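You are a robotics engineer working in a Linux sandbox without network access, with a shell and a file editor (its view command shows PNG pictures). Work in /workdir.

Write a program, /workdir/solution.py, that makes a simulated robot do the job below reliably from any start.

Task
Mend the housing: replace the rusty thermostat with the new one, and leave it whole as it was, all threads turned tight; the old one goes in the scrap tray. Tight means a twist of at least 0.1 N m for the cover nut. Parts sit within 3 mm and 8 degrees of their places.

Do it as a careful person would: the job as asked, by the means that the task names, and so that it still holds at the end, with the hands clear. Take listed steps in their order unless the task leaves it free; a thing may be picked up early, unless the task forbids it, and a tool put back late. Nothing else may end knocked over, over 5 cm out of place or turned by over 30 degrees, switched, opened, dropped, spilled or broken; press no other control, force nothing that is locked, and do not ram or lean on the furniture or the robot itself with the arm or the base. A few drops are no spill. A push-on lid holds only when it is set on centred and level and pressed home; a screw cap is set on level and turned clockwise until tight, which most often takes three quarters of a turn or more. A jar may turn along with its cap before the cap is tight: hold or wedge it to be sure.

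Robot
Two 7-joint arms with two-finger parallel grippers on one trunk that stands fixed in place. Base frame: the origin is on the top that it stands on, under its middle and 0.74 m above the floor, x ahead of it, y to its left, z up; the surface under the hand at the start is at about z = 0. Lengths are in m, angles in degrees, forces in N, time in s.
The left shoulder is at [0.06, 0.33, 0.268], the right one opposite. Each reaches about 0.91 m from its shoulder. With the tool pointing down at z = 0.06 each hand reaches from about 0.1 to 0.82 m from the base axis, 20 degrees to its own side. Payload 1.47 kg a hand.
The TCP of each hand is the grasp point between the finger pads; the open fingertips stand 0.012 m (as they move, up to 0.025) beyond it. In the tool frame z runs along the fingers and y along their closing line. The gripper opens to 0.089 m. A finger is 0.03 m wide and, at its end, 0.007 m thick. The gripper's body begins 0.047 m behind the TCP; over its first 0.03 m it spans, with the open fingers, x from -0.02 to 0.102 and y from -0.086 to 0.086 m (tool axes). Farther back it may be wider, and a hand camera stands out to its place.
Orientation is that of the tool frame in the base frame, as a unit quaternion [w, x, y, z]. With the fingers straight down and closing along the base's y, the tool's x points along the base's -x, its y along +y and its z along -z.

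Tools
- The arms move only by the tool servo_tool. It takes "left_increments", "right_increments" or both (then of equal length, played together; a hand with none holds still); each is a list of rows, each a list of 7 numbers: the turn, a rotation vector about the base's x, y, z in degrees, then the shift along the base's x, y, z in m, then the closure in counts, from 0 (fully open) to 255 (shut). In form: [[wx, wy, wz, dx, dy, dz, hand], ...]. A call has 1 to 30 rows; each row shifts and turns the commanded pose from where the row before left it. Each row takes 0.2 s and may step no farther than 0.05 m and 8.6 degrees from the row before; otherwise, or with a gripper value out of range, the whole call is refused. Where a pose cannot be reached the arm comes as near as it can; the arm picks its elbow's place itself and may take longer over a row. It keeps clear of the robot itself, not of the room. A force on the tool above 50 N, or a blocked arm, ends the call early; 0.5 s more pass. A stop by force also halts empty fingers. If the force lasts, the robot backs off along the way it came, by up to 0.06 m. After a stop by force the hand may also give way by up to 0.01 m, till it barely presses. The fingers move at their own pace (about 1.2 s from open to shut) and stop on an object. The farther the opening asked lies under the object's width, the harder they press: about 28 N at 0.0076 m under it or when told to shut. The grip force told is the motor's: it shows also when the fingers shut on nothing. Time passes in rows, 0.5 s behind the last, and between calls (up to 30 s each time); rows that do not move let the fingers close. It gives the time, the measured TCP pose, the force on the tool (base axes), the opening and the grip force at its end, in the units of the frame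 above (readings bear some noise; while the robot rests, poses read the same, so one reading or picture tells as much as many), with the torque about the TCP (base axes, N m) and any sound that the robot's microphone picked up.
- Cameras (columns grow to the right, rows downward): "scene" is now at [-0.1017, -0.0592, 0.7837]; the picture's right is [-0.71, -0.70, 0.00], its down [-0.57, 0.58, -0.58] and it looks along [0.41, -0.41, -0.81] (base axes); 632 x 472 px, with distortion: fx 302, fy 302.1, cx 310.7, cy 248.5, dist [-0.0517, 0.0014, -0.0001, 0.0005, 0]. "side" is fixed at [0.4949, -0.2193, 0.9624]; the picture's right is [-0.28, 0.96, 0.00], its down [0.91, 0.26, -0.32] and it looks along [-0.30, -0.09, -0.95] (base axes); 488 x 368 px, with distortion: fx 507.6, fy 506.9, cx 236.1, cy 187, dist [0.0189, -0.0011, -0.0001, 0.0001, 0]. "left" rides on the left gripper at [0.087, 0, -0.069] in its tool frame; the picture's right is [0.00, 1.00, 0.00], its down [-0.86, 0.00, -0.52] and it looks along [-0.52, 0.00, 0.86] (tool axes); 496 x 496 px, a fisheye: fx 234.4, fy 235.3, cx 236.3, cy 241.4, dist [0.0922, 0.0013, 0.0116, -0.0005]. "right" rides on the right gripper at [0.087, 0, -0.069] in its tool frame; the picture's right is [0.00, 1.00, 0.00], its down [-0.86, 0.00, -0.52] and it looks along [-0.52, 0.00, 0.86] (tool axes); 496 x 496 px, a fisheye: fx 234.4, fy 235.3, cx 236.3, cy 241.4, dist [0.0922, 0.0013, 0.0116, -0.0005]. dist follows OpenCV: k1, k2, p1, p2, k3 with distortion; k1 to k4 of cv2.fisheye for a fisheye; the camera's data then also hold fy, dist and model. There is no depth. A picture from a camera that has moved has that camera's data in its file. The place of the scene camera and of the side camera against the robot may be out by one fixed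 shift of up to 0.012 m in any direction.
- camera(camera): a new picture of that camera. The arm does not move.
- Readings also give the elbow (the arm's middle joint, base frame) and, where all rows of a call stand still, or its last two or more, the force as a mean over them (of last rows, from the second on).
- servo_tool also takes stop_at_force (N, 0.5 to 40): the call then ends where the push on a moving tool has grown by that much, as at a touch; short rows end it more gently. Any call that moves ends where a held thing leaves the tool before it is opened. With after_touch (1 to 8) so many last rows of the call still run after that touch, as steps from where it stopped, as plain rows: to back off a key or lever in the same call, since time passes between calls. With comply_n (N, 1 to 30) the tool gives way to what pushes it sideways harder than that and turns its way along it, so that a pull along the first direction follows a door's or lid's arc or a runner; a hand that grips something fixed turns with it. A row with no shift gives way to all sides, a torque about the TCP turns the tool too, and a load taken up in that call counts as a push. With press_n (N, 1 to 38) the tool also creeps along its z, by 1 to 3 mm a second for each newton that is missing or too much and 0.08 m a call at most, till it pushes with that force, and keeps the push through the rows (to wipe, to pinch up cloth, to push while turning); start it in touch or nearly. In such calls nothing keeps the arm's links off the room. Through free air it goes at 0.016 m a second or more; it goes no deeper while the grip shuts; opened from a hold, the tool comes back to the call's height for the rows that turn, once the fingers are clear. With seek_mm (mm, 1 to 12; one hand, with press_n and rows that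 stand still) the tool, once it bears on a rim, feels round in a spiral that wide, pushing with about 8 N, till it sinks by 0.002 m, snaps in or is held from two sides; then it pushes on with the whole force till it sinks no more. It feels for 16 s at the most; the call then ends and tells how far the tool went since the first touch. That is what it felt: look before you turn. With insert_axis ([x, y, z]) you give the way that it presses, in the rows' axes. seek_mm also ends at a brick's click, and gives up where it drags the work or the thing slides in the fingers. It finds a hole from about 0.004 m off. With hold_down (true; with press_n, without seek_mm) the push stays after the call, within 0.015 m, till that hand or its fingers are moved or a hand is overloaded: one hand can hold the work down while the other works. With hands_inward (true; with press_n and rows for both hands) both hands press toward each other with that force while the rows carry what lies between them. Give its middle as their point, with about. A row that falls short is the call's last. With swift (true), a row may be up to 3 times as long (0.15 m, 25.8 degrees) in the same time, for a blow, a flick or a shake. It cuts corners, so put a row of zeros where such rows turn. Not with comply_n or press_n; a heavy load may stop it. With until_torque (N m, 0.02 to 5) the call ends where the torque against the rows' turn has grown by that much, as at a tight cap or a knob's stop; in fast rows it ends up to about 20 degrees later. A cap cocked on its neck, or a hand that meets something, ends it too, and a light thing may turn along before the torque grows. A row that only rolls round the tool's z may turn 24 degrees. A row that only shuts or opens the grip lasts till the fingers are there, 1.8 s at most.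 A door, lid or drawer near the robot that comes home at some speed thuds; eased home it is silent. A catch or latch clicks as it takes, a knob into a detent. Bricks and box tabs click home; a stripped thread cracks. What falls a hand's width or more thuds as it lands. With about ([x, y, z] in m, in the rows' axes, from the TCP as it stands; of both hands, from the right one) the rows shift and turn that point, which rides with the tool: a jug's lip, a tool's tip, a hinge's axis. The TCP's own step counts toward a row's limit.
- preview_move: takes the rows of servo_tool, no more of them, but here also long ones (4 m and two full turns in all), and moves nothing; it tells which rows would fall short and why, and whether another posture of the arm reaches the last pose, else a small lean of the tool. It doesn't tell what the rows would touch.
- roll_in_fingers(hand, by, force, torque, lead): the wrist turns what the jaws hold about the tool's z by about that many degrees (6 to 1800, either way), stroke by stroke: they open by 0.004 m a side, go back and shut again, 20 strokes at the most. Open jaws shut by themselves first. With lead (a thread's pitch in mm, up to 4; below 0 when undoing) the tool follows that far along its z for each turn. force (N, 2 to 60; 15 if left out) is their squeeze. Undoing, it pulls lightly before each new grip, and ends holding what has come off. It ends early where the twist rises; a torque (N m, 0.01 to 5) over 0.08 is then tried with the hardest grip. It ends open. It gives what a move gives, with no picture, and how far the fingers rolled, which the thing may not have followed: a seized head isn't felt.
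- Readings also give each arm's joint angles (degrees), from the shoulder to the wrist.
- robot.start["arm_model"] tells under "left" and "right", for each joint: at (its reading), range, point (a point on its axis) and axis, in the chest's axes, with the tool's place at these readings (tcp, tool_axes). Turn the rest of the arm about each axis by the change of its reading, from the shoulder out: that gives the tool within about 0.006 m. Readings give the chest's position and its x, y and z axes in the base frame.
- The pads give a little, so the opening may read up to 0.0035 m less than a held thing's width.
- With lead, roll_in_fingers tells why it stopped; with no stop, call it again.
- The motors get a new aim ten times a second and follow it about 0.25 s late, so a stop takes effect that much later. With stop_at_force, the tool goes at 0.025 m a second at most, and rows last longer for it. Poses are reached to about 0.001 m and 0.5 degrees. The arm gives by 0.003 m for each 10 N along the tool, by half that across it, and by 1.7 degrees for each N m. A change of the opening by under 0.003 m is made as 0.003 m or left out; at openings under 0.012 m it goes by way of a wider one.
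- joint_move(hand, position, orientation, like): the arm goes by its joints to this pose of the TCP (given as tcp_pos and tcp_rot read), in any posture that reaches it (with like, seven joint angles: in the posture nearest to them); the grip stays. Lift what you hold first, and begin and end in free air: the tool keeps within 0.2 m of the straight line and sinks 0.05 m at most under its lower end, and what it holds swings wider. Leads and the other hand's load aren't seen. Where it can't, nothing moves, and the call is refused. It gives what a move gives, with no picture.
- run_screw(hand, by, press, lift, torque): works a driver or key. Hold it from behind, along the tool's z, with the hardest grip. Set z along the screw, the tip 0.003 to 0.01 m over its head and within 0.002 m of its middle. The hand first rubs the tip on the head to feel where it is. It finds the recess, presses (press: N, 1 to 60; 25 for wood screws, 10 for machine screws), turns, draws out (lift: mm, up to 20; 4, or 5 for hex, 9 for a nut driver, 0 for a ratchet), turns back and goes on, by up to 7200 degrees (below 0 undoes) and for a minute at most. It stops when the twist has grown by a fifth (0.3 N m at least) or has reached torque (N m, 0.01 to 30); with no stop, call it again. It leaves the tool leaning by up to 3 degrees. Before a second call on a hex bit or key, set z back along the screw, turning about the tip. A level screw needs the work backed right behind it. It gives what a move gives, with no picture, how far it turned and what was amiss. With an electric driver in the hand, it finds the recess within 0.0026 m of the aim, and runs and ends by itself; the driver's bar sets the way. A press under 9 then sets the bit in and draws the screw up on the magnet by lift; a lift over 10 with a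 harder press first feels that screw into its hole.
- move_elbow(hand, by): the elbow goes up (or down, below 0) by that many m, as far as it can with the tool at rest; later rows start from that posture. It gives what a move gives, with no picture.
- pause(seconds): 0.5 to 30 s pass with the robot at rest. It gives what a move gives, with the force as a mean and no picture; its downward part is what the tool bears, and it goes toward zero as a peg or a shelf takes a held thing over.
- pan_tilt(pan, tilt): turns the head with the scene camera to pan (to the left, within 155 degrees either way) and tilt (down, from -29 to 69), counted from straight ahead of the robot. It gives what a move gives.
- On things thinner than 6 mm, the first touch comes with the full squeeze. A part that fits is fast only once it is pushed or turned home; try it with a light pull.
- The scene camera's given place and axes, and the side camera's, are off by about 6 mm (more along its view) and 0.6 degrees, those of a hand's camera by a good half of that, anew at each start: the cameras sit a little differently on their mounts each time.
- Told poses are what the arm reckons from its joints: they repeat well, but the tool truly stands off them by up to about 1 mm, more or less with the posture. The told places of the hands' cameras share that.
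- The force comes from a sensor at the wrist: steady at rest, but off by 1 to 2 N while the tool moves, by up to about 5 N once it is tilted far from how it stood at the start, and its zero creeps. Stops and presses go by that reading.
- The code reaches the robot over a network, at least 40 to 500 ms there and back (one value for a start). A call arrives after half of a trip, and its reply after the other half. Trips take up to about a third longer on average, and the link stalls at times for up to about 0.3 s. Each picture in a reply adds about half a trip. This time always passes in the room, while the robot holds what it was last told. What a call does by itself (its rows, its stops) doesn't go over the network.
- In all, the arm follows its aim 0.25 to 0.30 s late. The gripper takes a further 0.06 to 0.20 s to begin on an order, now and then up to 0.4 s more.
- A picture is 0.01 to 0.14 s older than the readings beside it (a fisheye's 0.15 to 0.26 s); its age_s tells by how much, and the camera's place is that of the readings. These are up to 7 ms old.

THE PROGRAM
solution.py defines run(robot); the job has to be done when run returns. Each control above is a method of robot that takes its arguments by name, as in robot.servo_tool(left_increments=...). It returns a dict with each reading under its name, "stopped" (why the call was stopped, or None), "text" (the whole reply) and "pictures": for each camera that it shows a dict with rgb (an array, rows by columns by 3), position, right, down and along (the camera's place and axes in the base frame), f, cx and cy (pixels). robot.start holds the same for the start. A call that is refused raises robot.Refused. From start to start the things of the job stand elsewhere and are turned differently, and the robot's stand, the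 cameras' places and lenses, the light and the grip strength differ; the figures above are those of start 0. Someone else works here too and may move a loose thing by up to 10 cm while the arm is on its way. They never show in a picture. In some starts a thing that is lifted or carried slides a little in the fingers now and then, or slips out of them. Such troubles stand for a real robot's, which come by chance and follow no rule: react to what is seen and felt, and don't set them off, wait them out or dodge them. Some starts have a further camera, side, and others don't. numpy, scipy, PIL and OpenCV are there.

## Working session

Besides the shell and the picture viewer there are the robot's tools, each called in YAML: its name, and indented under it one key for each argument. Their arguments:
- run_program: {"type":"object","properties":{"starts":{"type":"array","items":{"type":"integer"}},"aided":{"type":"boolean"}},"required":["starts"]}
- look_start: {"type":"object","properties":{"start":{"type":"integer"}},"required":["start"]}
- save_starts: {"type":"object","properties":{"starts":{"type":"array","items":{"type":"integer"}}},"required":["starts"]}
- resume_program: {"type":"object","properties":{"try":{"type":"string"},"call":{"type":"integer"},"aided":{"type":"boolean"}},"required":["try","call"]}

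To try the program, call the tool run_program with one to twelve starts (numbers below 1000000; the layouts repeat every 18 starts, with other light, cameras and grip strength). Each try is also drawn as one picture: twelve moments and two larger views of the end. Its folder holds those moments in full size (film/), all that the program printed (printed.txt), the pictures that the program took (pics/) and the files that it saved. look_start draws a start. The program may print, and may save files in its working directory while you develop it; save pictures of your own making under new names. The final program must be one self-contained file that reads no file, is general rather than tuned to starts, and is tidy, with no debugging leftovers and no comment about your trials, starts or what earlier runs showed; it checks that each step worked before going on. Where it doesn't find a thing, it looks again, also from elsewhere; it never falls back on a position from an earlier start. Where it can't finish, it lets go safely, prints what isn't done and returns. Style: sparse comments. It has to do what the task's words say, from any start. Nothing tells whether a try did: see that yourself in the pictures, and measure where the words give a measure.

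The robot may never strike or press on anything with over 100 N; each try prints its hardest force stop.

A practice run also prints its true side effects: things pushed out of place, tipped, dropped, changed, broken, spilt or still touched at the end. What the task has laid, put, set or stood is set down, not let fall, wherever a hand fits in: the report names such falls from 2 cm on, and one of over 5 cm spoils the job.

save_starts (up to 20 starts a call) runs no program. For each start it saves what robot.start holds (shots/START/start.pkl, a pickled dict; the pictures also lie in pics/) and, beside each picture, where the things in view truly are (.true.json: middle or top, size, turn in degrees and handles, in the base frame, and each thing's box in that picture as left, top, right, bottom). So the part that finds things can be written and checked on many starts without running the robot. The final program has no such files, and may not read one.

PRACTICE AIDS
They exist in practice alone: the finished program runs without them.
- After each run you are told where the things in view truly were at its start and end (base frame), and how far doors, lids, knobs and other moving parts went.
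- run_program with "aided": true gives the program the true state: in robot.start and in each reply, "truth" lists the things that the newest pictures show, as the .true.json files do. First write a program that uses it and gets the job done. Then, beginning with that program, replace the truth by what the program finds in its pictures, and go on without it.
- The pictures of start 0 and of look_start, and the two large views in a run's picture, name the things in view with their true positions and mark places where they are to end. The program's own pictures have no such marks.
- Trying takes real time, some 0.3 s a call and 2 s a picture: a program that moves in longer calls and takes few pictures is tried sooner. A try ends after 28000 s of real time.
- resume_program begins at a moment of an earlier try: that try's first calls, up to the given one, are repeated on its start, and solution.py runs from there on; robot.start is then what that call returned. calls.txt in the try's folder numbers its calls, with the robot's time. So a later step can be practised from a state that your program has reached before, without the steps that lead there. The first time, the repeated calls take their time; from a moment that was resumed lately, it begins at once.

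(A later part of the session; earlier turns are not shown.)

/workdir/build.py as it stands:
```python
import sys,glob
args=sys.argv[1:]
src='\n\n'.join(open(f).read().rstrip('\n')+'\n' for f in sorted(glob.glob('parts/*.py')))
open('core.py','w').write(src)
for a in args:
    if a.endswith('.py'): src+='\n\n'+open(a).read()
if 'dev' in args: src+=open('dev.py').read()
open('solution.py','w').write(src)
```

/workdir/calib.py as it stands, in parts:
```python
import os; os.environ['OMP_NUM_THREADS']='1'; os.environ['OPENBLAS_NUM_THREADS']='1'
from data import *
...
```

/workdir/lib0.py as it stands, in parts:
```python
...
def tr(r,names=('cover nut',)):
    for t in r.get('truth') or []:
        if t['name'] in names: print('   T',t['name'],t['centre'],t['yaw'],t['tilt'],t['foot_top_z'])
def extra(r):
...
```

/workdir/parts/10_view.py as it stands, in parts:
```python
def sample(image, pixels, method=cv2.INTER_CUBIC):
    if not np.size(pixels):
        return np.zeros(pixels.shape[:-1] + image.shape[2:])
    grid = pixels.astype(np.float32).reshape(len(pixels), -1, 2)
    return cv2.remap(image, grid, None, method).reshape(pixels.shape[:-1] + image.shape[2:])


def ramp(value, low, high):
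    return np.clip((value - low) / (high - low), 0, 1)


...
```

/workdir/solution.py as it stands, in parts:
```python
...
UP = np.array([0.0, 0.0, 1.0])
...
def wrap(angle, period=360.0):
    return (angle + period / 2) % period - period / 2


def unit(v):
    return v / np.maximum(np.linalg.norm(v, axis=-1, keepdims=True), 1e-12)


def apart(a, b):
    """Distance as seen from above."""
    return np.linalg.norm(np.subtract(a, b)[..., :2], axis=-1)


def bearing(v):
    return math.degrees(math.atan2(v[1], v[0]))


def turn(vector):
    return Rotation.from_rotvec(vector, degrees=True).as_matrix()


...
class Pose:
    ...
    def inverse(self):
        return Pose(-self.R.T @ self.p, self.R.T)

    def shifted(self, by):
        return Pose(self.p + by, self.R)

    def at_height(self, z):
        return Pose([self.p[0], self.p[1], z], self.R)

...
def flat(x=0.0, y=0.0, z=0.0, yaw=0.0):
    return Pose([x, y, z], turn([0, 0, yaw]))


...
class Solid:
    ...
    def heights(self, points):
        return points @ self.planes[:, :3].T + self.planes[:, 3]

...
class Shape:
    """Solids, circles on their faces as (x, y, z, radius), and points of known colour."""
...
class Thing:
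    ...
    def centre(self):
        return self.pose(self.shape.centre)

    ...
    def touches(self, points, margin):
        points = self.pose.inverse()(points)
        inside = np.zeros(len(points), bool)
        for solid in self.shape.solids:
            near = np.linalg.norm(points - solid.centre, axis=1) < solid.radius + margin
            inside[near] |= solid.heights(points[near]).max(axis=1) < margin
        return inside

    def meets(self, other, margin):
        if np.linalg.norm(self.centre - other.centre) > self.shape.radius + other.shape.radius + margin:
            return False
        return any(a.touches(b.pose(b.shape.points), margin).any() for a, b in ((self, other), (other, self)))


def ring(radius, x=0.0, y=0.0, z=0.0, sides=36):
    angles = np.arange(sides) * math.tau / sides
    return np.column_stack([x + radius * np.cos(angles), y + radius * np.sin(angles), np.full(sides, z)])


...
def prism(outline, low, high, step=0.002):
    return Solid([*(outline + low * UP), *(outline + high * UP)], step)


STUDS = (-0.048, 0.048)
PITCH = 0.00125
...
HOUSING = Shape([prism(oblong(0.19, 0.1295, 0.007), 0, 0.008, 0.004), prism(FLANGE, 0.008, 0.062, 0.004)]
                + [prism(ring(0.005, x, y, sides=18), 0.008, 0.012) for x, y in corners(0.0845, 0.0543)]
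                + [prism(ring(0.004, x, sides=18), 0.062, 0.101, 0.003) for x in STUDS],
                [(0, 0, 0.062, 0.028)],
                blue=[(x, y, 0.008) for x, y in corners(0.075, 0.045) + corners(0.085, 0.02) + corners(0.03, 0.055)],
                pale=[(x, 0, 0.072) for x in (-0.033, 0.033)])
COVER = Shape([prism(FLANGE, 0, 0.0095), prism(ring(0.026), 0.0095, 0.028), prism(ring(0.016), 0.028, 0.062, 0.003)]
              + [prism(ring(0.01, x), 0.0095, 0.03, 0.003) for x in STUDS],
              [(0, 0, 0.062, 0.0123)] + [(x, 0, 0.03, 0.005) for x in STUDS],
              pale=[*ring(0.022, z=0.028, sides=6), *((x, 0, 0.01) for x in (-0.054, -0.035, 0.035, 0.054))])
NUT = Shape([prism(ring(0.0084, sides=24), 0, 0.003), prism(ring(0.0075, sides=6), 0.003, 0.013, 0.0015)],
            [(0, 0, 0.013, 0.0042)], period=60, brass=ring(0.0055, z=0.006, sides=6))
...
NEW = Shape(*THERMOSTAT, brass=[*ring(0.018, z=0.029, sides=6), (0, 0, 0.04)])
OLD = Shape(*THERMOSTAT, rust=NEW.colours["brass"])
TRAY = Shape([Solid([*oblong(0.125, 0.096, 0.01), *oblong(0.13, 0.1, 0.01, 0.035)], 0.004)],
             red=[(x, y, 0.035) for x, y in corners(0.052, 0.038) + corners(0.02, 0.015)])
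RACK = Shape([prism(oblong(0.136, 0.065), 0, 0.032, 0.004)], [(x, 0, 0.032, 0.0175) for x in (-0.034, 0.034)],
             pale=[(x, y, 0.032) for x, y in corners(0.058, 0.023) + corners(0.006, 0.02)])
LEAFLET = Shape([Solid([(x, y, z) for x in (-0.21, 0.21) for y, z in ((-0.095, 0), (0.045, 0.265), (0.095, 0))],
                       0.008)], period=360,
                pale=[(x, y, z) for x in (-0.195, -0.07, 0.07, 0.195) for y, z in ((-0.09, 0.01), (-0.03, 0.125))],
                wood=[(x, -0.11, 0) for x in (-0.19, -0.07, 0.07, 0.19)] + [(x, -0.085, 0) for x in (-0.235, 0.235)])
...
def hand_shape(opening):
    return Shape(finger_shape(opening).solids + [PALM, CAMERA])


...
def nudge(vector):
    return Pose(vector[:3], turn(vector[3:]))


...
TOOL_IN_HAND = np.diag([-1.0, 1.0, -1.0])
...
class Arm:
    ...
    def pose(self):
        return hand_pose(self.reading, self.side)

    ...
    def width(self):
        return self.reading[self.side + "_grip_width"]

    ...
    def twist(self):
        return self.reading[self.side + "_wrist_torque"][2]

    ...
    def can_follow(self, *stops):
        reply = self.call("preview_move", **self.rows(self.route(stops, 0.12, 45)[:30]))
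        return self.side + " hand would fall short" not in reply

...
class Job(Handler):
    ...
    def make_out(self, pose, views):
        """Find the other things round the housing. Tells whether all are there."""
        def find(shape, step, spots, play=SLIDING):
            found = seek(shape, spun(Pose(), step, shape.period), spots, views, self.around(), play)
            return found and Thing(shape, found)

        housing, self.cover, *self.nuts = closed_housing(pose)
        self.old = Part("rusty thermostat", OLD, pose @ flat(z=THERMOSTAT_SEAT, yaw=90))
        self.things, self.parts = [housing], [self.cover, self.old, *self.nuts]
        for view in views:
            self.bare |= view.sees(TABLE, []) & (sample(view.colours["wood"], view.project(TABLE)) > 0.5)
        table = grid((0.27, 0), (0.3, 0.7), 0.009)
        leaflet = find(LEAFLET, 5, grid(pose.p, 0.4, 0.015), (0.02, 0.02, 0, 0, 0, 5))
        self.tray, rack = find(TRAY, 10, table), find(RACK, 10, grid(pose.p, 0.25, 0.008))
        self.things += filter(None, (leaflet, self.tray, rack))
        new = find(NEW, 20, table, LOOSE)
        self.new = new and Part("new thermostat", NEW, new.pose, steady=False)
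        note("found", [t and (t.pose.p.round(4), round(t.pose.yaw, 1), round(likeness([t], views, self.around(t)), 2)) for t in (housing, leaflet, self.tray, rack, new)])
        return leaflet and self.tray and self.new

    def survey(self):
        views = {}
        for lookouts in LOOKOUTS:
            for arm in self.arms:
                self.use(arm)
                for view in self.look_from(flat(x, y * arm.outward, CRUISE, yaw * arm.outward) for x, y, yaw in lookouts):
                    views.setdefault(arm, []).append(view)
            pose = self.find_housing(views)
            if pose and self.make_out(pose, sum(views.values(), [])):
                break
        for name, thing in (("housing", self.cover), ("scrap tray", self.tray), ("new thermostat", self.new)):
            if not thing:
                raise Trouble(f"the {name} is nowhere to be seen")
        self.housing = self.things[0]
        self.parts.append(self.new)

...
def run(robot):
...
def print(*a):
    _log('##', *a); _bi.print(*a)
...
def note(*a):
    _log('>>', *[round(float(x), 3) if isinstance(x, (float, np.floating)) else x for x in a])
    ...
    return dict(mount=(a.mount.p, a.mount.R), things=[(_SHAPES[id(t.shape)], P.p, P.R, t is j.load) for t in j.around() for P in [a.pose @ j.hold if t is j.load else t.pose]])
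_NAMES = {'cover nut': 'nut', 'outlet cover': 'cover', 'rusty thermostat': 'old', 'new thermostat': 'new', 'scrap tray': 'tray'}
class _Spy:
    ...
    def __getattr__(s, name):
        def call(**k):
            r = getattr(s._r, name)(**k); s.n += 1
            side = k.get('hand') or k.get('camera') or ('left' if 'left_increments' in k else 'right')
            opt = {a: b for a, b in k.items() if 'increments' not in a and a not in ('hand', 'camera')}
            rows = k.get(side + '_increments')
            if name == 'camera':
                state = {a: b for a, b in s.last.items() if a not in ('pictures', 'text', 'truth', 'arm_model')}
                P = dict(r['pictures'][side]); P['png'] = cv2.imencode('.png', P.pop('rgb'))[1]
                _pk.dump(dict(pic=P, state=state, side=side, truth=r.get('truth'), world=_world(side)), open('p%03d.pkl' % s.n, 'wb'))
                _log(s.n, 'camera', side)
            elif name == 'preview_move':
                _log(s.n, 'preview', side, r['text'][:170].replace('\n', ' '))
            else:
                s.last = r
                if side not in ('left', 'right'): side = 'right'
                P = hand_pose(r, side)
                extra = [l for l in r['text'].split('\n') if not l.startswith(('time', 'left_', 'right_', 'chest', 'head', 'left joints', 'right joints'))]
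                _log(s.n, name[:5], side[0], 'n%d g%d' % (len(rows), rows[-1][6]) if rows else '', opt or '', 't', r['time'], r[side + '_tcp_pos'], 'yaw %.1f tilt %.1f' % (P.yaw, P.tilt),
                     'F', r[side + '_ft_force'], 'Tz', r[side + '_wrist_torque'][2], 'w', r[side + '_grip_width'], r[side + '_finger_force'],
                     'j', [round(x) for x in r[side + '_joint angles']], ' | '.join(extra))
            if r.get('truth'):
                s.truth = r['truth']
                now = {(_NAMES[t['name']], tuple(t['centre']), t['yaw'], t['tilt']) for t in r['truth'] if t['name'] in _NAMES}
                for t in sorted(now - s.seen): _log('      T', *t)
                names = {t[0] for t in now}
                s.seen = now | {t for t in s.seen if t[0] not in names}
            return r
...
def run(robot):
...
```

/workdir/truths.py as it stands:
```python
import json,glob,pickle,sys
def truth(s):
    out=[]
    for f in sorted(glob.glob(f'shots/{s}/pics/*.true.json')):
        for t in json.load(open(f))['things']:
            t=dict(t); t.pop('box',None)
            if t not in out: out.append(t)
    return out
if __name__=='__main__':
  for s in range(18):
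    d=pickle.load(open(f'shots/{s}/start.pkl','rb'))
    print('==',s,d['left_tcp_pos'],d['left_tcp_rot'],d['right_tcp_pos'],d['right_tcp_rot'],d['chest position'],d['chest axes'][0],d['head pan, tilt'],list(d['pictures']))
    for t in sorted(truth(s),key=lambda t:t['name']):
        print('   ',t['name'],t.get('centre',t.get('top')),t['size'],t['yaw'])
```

```bash
cd /workdir && python3 - <<'EOF'
p='/workdir/parts/10_view.py'
s=open(p).read()
a=s.index('def sample'); b=s.index('def ramp')
s=s[:a]+'''def sample(image, pixels, method=cv2.INTER_CUBIC):
    count = pixels.size // 2
    padded = np.resize(pixels.astype(np.float32), (count // 256 + 1, 256, 2))
    values = cv2.remap(image, padded, None, method)
    return values.reshape(-1, *image.shape[2:])[:count].reshape(pixels.shape[:-1] + image.shape[2:])


'''+s[b:]
open(p,'w').write(s)
EOF
cat > mock.py <<'EOF'
"""Crude kinematic stand-in for the robot (development only). usage: mock.py seed [events]"""
import os,sys; os.environ['OMP_NUM_THREADS']='1'; os.environ['OPENBLAS_NUM_THREADS']='1'
sys.path.insert(0,'/workdir')
from truths import truth
seed=int(sys.argv[1]); EV=sys.argv[2:]
T={t['name']:t for t in truth(seed%18)+truth(seed%18+18)+truth(seed%18+36)}
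os.makedirs('/workdir/tmp/mock%d'%seed,exist_ok=True); os.chdir('/workdir/tmp/mock%d'%seed)
import solution as M
from solution import *
cv2.setNumThreads(1)
rng=np.random.default_rng(seed)
def bare(t,others,m): return not any(Thing(t.shape,t.pose).meets(o,m) for o in others) and not any(o.touches(t.centre[None],m)[0] for o in others)
COLS=[Thing(Shape([prism(ring(r),0,h,.01)]),flat(x,y)) for x,y,r,h in((.06,.33,.063,.33),(.06,-.33,.063,.33),(0,0,.05,.11))]
if seed<18:
    H=flat(*T['outlet cover']['centre'][:2],0,-90)
    g=lambda n,dy=0:flat(*T[n]['centre'][:2],0,T[n]['yaw']+dy)
    tray=Thing(TRAY,g('scrap tray')); leaf=Thing(LEAFLET,g('thermostat housing leaflet')); new=Thing(NEW,g('new thermostat',90).at_height(max(0,T['new thermostat']['foot_top_z'][0])))
    housing=Thing(HOUSING,H); rack=Thing(RACK,flat(H.p[0]+.015,H.p[1]+.165))
else:
    while True:
        H=flat(rng.choice([.21,.26,.26,.31]),rng.choice([-.32,-.27,-.22,-.17,-.12,-.07,-.02,.03,.08]),0,-90)
        if apart(H.p,[.06,-.33,0])>=.199: break
    housing=Thing(HOUSING,H); rack=Thing(RACK,flat(H.p[0]+.015,H.p[1]+.165)); got=[housing,rack]+COLS
    def put(shape,f,m):
        while True:
            t=Thing(shape,f())
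            if t.pose.p[0]>.07 and min(apart(t.pose.p,c.pose.p) for c in COLS)>.13 and apart(t.pose.p,COLS[1].pose.p)>.15 and bare(t,got,m): got.append(t); return t
    leaf=put(LEAFLET,lambda:flat(H.p[0]+rng.uniform(.22,.31),H.p[1]+rng.uniform(-.08,.08),0,rng.uniform(-110,-70)),.01)
    tray=put(TRAY,lambda:flat(H.p[0]+rng.uniform(-.15,.08),H.p[1]+rng.uniform(-.25,-.03),0,rng.uniform(-125,-55)),.005)
    new=put(NEW,lambda:flat(H.p[0]+rng.uniform(-.18,.11),H.p[1]+rng.uniform(-.12,.27),0,rng.uniform(0,360)),.002)
cover=Thing(COVER,H@flat(z=.062)); old=Thing(OLD,H@flat(z=.033,yaw=90)); nuts=[Thing(NUT,H@flat(x,0,.092,30)) for x in STUDS]
parts=[cover,old,new]+nuts; world=[housing,rack,tray,leaf]+parts
NAME={id(COVER):'outlet cover',id(OLD):'rusty thermostat',id(NEW):'new thermostat',id(NUT):'cover nut',id(TRAY):'scrap tray'}
K=np.array([[234.4,0,236.3],[0,235.3,241.4],[0,0,1]]); DI=np.array([0.0922,0.0013,0.0116,-0.0005])
uv=np.stack(np.meshgrid(np.arange(496.),np.arange(496.)),-1).reshape(-1,2); q=(uv-K[:2,2])/[234.4,235.3]; rd=np.linalg.norm(q,axis=1)
th=np.linspace(0,1.5,500); th=np.interp(rd,th*(1+DI[0]*th**2+DI[1]*th**4+DI[2]*th**6+DI[3]*th**8),th)
RAYS=np.c_[unit(q)*np.sin(th)[:,None],np.cos(th)]
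BASE={id(HOUSING):(170,170,168),id(COVER):(185,183,180),id(NUT):(200,165,70),id(NEW):(215,180,80),id(OLD):(95,52,32),id(TRAY):(200,50,48),id(RACK):(130,132,138),id(LEAFLET):(225,218,205)}
def render(cam):
    d=RAYS@cam.R.T; t=np.where(d[:,2]<-.01,-cam.p[2]/np.minimum(d[:,2],-.01),9); P=cam.p+d*t[:,None]
    im=np.where(((P[:,0]>-.04)&(P[:,0]<.7)&(abs(P[:,1])<.8))[:,None],np.array([190,145,100])*(1+.04*np.sin(P[:,:1]*200)),np.array([150,150,145.]))
    for o in world+COLS:
        e=o.pose.inverse()(cam.p); c=o.centre-cam.p; I=np.flatnonzero(c@c-(d@c)**2<o.shape.radius**2); dl=d[I]@o.pose.R
        for k,s in enumerate(o.shape.solids):
            c=s.centre-e; j=np.flatnonzero(c@c-(dl@c)**2<s.radius**2); i=I[j]
            if not len(i): continue
            den=dl[j]@s.planes[:,:3].T; x=-s.heights(e)/np.where(den==0,1e-12,den)
            en=np.where(den<0,x,-9); f=en.argmax(1); en=en.max(1); hit=(en<np.where(den>0,x,9).min(1))&(en>0)&(en<t[i]+1e-6)
            i,j,f,en=i[hit],j[hit],f[hit],en[hit]; t[i]=en; p=e+dl[j]*en[:,None]; n=s.planes[f,:3]
            col=np.tile(np.array((70,100,150) if o is housing and k==0 else BASE.get(id(o.shape),(230,230,232)),float),(len(i),1))
            for x,y,z,r in {id(COVER):[(0,0,.062,.0123),(.048,0,.03,.005),(-.048,0,.03,.005)],id(NUT):[(0,0,.013,.0042),(0,0,0,.0042)],id(HOUSING):[(0,0,.062,.028)],id(RACK):[(.034,0,.032,.0175),(-.034,0,.032,.0175)]}.get(id(o.shape),[]):
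                col[(abs(p[:,2]-z)<1e-5)&(np.hypot(p[:,0]-x,p[:,1]-y)<r)]=25
            if o.shape in(NEW,OLD): col[np.hypot(p[:,0],p[:,1])>.0236]=30
            im[i]=col*(.68+.3*(n@o.pose.R.T)@[.5,.4,.9])[:,None]*(1-.12*(k%2))
    im=cv2.GaussianBlur(im.reshape(496,496,3),(0,0),.7)+rng.normal(0,1.5,(496,496,3))
    return im.clip(0,255).astype(np.uint8)
def onstud(o,tol=.0013):
    return o.shape is NUT and o.pose.tilt<10 and min(apart(o.pose.p,H([x,0,0])) for x in STUDS)<tol and .09<o.pose.p[2]
def sink(o):
    p=o.pose.p; d=apart(p,H.p)
    if o.shape is NUT and onstud(o,.008): return (.0997 if onstud(o) else .1012)-p[2]
    if o is cover and d<.02: return (.062 if d<.0012 and abs(wrap(o.pose.yaw+90,180))<1.5 else .101)-p[2]
    if o in(old,new) and d<.01: return (.033 if d<.0018 else .036)-p[2]
    c=o.centre*[1,1,0]+[0,0,.003]
    return max([0]+[z for t,z in((tray,.004),(housing,.008),(rack,.032)) if t.touches(c[None],0)[0]])-o.foot
def rest(o,tilt=None):
    if onstud(o) and o.pose.p[2]<.0998: return
    c=o.centre; t=o.pose.tilt
    tilts={id(NUT):(0,95,180),id(COVER):(0,107)}.get(id(o.shape),(0,66,125))
    tilt=min(tilts,key=lambda x:abs(x-t)) if tilt is None else tilts[tilt%len(tilts)]
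    R=turn([0,0,bearing(o.pose.lean)])@turn([tilt,0,0]) if tilt else turn([0,0,o.pose.yaw])
    o.pose=Pose(c-R@o.shape.centre,R); o.pose=o.pose.shifted(sink(o)*UP)
def scatter(o,r):
    p0=o.pose
    for _ in range(500):
        o.pose=p0.shifted(np.r_[rng.uniform(-r,r,2),0])
        o.pose=o.pose.shifted(-o.foot*UP)
        if o.pose.p[0]>.08 and bare(o,[x for x in world+COLS if x is not o],.004): return
class Robot:
    class Refused(Exception): pass
    def __init__(s):
        s.h={'left':flat(.38,.08,.32),'right':flat(.38,-.3,.34)}; s.w={k:.0888 for k in s.h}; s.g=dict(s.w); s.held={k:None for k in s.h}; s.t=0; s.carries=0; s.grasps=0; s.done=set()
        s.m={k:nudge(np.r_[rng.normal(0,.0025,3),rng.normal(0,.2,3)]) for k in s.h}; s.start=s.read()
    def read(s,stop=None):
        r=dict(time=round(s.t,1),stopped=stop,text=stop or 'time',truth=[dict(name=NAME[id(o.shape)],centre=o.centre.round(4).tolist(),yaw=round(o.pose.yaw),tilt=round(o.pose.tilt)) for o in parts+[tray]])
        for k,h in s.h.items():
            x,y,z,w=Rotation.from_matrix(h.R@TOOL_IN_HAND).as_quat()
            r.update({k+'_tcp_pos':h.p.round(4).tolist(),k+'_tcp_rot':[w,x,y,z],k+'_grip_width':round(s.w[k],4),k+'_finger_force':0,k+'_ft_force':[0,0,0],k+'_joint angles':[],
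              k+'_wrist_torque':[0,0,round(max(0,min(.28,(.092-s.held[k][0].pose.p[2])/PITCH*360*.04)),2) if s.held[k] and onstud(s.held[k][0]) else 0]})
        return r
    def bad(s,k,h):
        sh=np.array([.06,.33 if k=='left' else -.33,0]); cam=h([-.1,0,.06]); o='left' if k=='right' else 'right'
        if not .18<apart(h(.25*UP),sh)<.71: return 'reach'
        if abs(wrap(h.yaw+180-bearing(h(.25*UP)-sh)))>178: return 'wrist'
        if min(apart(p,sh*[1,-1,1]) for p in(cam,h.p))<.14 or apart(h.p,s.h[o].p)<.2: return 'other arm'
        if apart(cam,sh)<.09: return 'itself'
        if h.p[2]<.1 and min(apart(p,[.02,0,0]) for p in(cam,h.p))<.07: return 'trunk'
    def step(s,h,r): return Pose(h.p+r[3:6],turn(r[:3])@h.R)
    def preview_move(s,**k):
        (key,rows),=k.items(); k=key.split('_')[0]; h=s.h[k]; s.t+=.2; assert 0<len(rows)<=30
        assert sum(np.linalg.norm(r[:3]) for r in rows)<720
        for r in rows:
            h=s.step(h,r); b=s.bad(k,h)
            if b: return {k+' hand would fall short':b,'text':b}
        return {'text':'ok'}
    def pause(s,seconds): s.t+=seconds; return s.read()
    def move_elbow(s,hand,by): s.t+=1; return s.read()
    def camera(s,camera):
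        told=s.h[camera]@Pose([-.087,0,.0703],TOOL_IN_HAND@Rotation.from_matrix(np.array([[0,1,0],[-.857,0,-.516],[-.516,0,.857]]).T).as_matrix())
        return dict(s.read(),pictures={camera:dict(rgb=render(told@s.m[camera]),position=told.p,right=told.R[:,0],down=told.R[:,1],along=told.R[:,2],f=234.4,fy=235.3,cx=236.3,cy=241.4,dist=DI)})
    def event(s,kind,n):
        for e in EV:
            if e.split(':')[0]==kind+str(n) and e not in s.done: s.done.add(e); note('EVENT',e); return e.split(':')+['0']
    def servo_tool(s,stop_at_force=None,until_torque=None,**k):
        (key,rows),=k.items(); k=key.split('_')[0]; assert 0<len(rows)<=30; s.t+=.7
        for r in rows:
            roll=np.linalg.norm(np.cross(r[:3],s.h[k].R[:,2]))<.3 and np.linalg.norm(r[3:6])<.001
            assert np.linalg.norm(r[3:6])<=.05 and np.linalg.norm(r[:3])<=(24 if roll else 8.6) and 0<=r[6]<=255,r
            s.t+=.2; g=.0888*(1-r[6]/255); h0=s.h[k]; h=s.step(h0,r)
            if g>.001:
                s.w[k]=g
                if s.held[k]:
                    o=s.held[k][0]; s.held[k]=None
                    if -sink(o)>.005: print('MOCK: let fall',NAME[id(o.shape)],-sink(o))
                    rest(o)
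            elif s.g[k]>.001:
                s.w[k]=0.
                for o in parts:
                    P=h0.inverse()(o.pose(o.shape.points)); P=P[(abs(P[:,0])<.015)&(abs(P[:,2])<.0234)&(abs(P[:,1])<s.g[k]/2+.001)]
                    if len(P)>10 and np.ptp(P[:,1])>s.w[k]:
                        s.w[k]=np.ptp(P[:,1])
                        if not onstud(o): o.pose=o.pose.shifted(-h0.R[:,1]*(P[:,1].max()+P[:,1].min())/2)
                        s.held[k]=[o,h0.inverse()@o.pose,o.pose.p.copy(),False]
            s.g[k]=g
            if s.bad(k,h): print('MOCK: fell short',s.bad(k,h)); return s.read()
            load=s.held[k] and s.held[k][0]
            for i,o in enumerate(parts+[tray]):
                if o is not load and apart(o.centre,h.p)<.01 and h.p[2]<(.11 if o is tray else o.centre[2]+.05) and o.pose.p[2]<.02 and r[5]<0 and s.event('move',i): scatter(o,.07)
            hand=Thing(hand_shape(round(s.w[k],3)),h)
            hit=[o for o in world if o is not load and hand.meets(o,-.0003)]+(['table'] if hand.foot<-.0003 else [])
            if hit and r[5]<=0 and np.linalg.norm(r[:6])>0:
                if not stop_at_force: print('MOCK: COLLISION',[NAME.get(id(getattr(o,'shape',0)),'fixture') for o in hit],h.p)
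                return s.read("force; the commanded pose now lies on the row's line")
            if load:
                p0=load.pose
                if onstud(load) and (p0.p[2]<.0995 or p0.p[2]<.0999 and r[2]<-1):
                    load.pose=p0@flat(z=r[2]*PITCH/360,yaw=r[2])
                    if (h@s.held[k][1]).p[2]-load.pose.p[2]>.002: return s.read("force; the commanded pose now lies on the row's line")
                    s.h[k]=h
                    if until_torque and load.pose.p[2]<.092-2*PITCH/360:
                        load.pose=load.pose.at_height(.092-2.5*PITCH/360); return s.read('the torque grew by the amount asked')
                    continue
                load.pose=h@s.held[k][1]; d=sink(load)
                if d>1e-5 and r[5]<-1e-4:
                    if not stop_at_force and d>.002: print('MOCK: PRESSED',d)
                    s.h[k]=h.shifted(d*UP); load.pose=load.pose.shifted(d*UP)
                    return s.read("force; the commanded pose now lies on the row's line")
                if apart(load.pose.p,s.held[k][2])>.06 and not s.held[k][3]:
                    s.held[k][3]=True; s.carries+=1
                    if s.event('slide',s.carries): s.held[k][1]=s.held[k][1].shifted([0,0,-.006])
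                    e=s.event('drop',s.carries)
                    if e:
                        s.held[k]=None; s.w[k]=0.; load.pose=flat(*load.pose.p[:2],0,0)@Pose(R=Rotation.random(random_state=rng).as_matrix()); rest(load,int(e[1])); scatter(load,.08); s.h[k]=h
                        return s.read('the held thing left the tool')
            s.h[k]=h
        return s.read()
R=Robot(); M.run(R)
ok=[apart(new.pose.p,H.p)<.002 and abs(new.pose.p[2]-.033)<.001 and abs(wrap(new.pose.yaw,180))<8,abs(cover.pose.p[2]-.062)<.001,all(.09<n.pose.p[2]<.092-2.4*PITCH/360 for n in nuts),bool(tray.touches((old.centre*[1,1,0]+.01*UP)[None],-.01)[0])]
print('MOCK',seed,EV,'OK' if all(ok) else ('FAIL',ok,H.p,tray.pose.p,new.pose.p),'t',round(R.t))
EOF
python3 build.py dev && time python3 mock.py 1; grep '^>>\|^##' tmp/mock1/log.txt | cut -c1-250
```

```text
done
MOCK 1 [] ('FAIL', [True, np.True_, True, False], array([ 0.26, -0.02,  0.  ]), array([ 0.21, -0.23,  0.  ]), array([ 0.26, -0.02,  0.03])) t 742
>> found [(array([ 0.26, -0.02,  0.  ]), 90.0, np.float64(0.82)), (array([0.5 , 0.05, 0.  ]), -84.0, np.float64(0.67)), (array([ 0.21, -0.23,  0.  ]), 88.0, np.float64(0.89)), None, (array([ 0.33,  0.09, -0.  ]), 76.5, np.float64(0.61))]
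>> STEP take a nut off
>> locate nut [260.04 -67.99  98.5 ] yaw 113.861 tilt 0.0 moved [-0.01  0.02 -0.  ] alike 0.712 col [0.71]
>> nut on stud [-47.98   0.01  92.  ] -6.116
>> hold nut 0.596 0.584 [ 0.02 -0.    0.03] [-0.    0.41  0.22]
>> park 0 49
>> lower nut [0. 0. 0.] -0.0 [ 0.02  0.01 -0.  ]
>> locate nut [ 350.   -150.03    6.5 ] yaw -147.323 tilt 0.0 moved [-0.   -0.03 -0.  ] alike 0.539 col [0.71]
>> STEP take a nut off
>> locate nut [259.97  28.06  98.5 ] yaw 179.268 tilt 0.0 moved [ 0.1   0.08 -0.  ] alike 0.593 col [0.72]
>> nut on stud [48.08 -0.1  92.  ] 359.154
>> hold nut 0.731 0.727 [ 0.02  0.   -0.08] [-0.    0.44  0.32]
>> park 0 49
>> lower nut [0. 0. 0.] -0.0 [ 0.   -0.02 -0.  ]
>> locate nut [139.92  30.03   6.5 ] yaw -89.81 tilt 0.0 moved [-0.08  0.03  0.  ] alike 0.597 col [0.72]
>> STEP take the cover off
>> locate cover [260.02 -19.98  93.  ] yaw 90.091 tilt 0.0 moved [-0.02 -0.    0.  ] alike 0.643 col [0.73]
>> hold cover 0.691 0.689 [ 0.08 -0.   -0.06] [-0.05 -0.08 -0.05]
>> park 3 368
>> lower cover [0. 0. 0.] -0.0 [ 0.02  0.01 -0.  ]
>> locate cover [109.97 149.98  31.  ] yaw 59.989 tilt 0.0 moved [-0.03 -0.02  0.  ] alike 0.672 col [0.73]
>> STEP see how the rusty thermostat sits
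>> locate rusty thermostat [260.01 -20.09  57.  ] yaw 179.804 tilt 0.0 moved [ 0.01 -0.08  0.  ] alike 0.531 col [0.93]
>> STEP scrap the rusty thermostat
>> locate rusty thermostat [259.96 -20.01  57.  ] yaw 179.953 tilt 0.0 moved [-0.05  0.09  0.  ] alike 0.52 col [0.88]
>> hold rusty thermostat 0.788 0.783 [-0.07  0.   -0.04] [ 0.   -0.05  0.12]
>> lower rusty thermostat [0. 0. 0.] -0.0 [-0.03 -0.03 -0.  ]
>> locate rusty thermostat [ 208.84 -229.36   28.  ] yaw 117.974 tilt 0.0 moved [ 0.03 -0.12  0.  ] alike 0.739 col [0.25]
>> STEP seat the new thermostat
>> locate new thermostat [329.    90.89  24.  ] yaw 77.112 tilt 0.0 moved [0.09 0.05 0.7 ] alike 0.742 col [0.93]
>> hold new thermostat 0.664 0.66 [-0.01  0.    0.01] [-0.    0.06 -0.06]
>> lower new thermostat [0. 0. 0.] 0.0 [-0.01  0.02  0.  ]
>> locate new thermostat [259.85 -20.06  57.  ] yaw 179.768 tilt 0.0 moved [-0.17 -0.04 -0.  ] alike 0.566 col [0.88]
>> locate new thermostat [259.85 -20.06  57.  ] yaw 179.767 tilt 0.0 moved [-0. -0. -0.] alike 0.566 col [0.88]
>> seated new thermostat [0.17 0.04 0.  ] 0.011
>> STEP put the cover on
>> locate cover [109.97 150.03  31.  ] yaw 59.974 tilt 0.0 moved [0.01 0.05 0.  ] alike 0.785 col [0.65]
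>> hold cover 0.67 0.667 [ 0.08 -0.   -0.03] [ 0.   -0.06 -0.01]
>> lower cover [0. 0. 0.] 0.0 [ 0.01 -0.01  0.  ]
>> locate cover [259.99 -20.06  93.  ] yaw -90.291 tilt 0.0 moved [ 0.   -0.04  0.  ] alike 0.691 col [0.67]
>> locate cover [259.99 -20.06  93.  ] yaw -90.292 tilt 0.0 moved [0.01 0.   0.  ] alike 0.691 col [0.67]
>> seated cover [-0.04 -0.01  0.  ] 179.652
>> STEP put a nut on and tighten it
>> locate nut [ 349.97 -150.01    6.5 ] yaw -145.846 tilt 0.0 moved [-0.03  0.02 -0.  ] alike 0.539 col [0.71]
>> hold nut 0.766 0.783 [0.03 0.   0.05] [-0.    0.46  0.44]
>> lower nut [0. 0. 0.] 0.0 [ 0.02 -0.03  0.  ]
>> locate nut [260.02 -68.01 105.57] yaw -57.636 tilt 0.0 moved [-0.03  0.02  0.  ] alike 0.644 col [0.71]
>> nut on stud [-47.98   0.03  99.07] -357.684
>> tight [np.float64(0.1), np.float64(0.18)] 0.092
>> locate nut [259.96 -68.03  98.5 ] yaw -123.629 tilt 0.0 moved [-0.1  -0.03 -0.  ] alike 0.602 col [0.71]
>> seated nut [-0.    0.07  0.  ] 146.239
>> STEP put a nut on and tighten it
>> locate nut [139.88  30.04   6.5 ] yaw -89.755 tilt 0.0 moved [-0.04  0.01  0.  ] alike 0.598 col [0.71]
>> hold nut 0.847 0.844 [ 0.02  0.   -0.01] [-0.    0.28  0.28]
>> lower nut [0. 0. 0.] 0.0 [-0.01  0.01  0.  ]
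>> locate nut [259.87  27.94 105.57] yaw 0.698 tilt 0.0 moved [ 0.01 -0.05 -0.  ] alike 0.683 col [0.71]
>> nut on stud [47.95 -0.01 99.07] 0.581
>> tight [np.float64(0.1), np.float64(0.18)] 0.092
>> locate nut [259.86  27.94  98.5 ] yaw -64.782 tilt 0.0 moved [-0.03 -0.04  0.  ] alike 0.72 col [0.71]
>> seated nut [-0.07  0.06  0.  ] -154.895
## done
## MOCK 1 [] ('FAIL', [True, np.True_, True, False], array([ 0.26, -0.02,  0.  ]), array([ 0.21, -0.23,  0.  ]), array([ 0.26, -0.02,  0.03])) t 742
real	0m27.254s
user	0m26.772s
sys	0m0.455s
```

```bash
cd /workdir && wc -l parts/*.py dev.py mock.py build.py
```

```text
   92 parts/00_head.py
   96 parts/05_shapes.py
   50 parts/07_models.py
  101 parts/10_view.py
  100 parts/20_fit.py
  138 parts/30_arm.py
   22 parts/40_parts.py
  137 parts/50_bench.py
  118 parts/60_handler.py
  274 parts/70_job.py
   71 dev.py
  169 mock.py
    8 build.py
 1376 total
```

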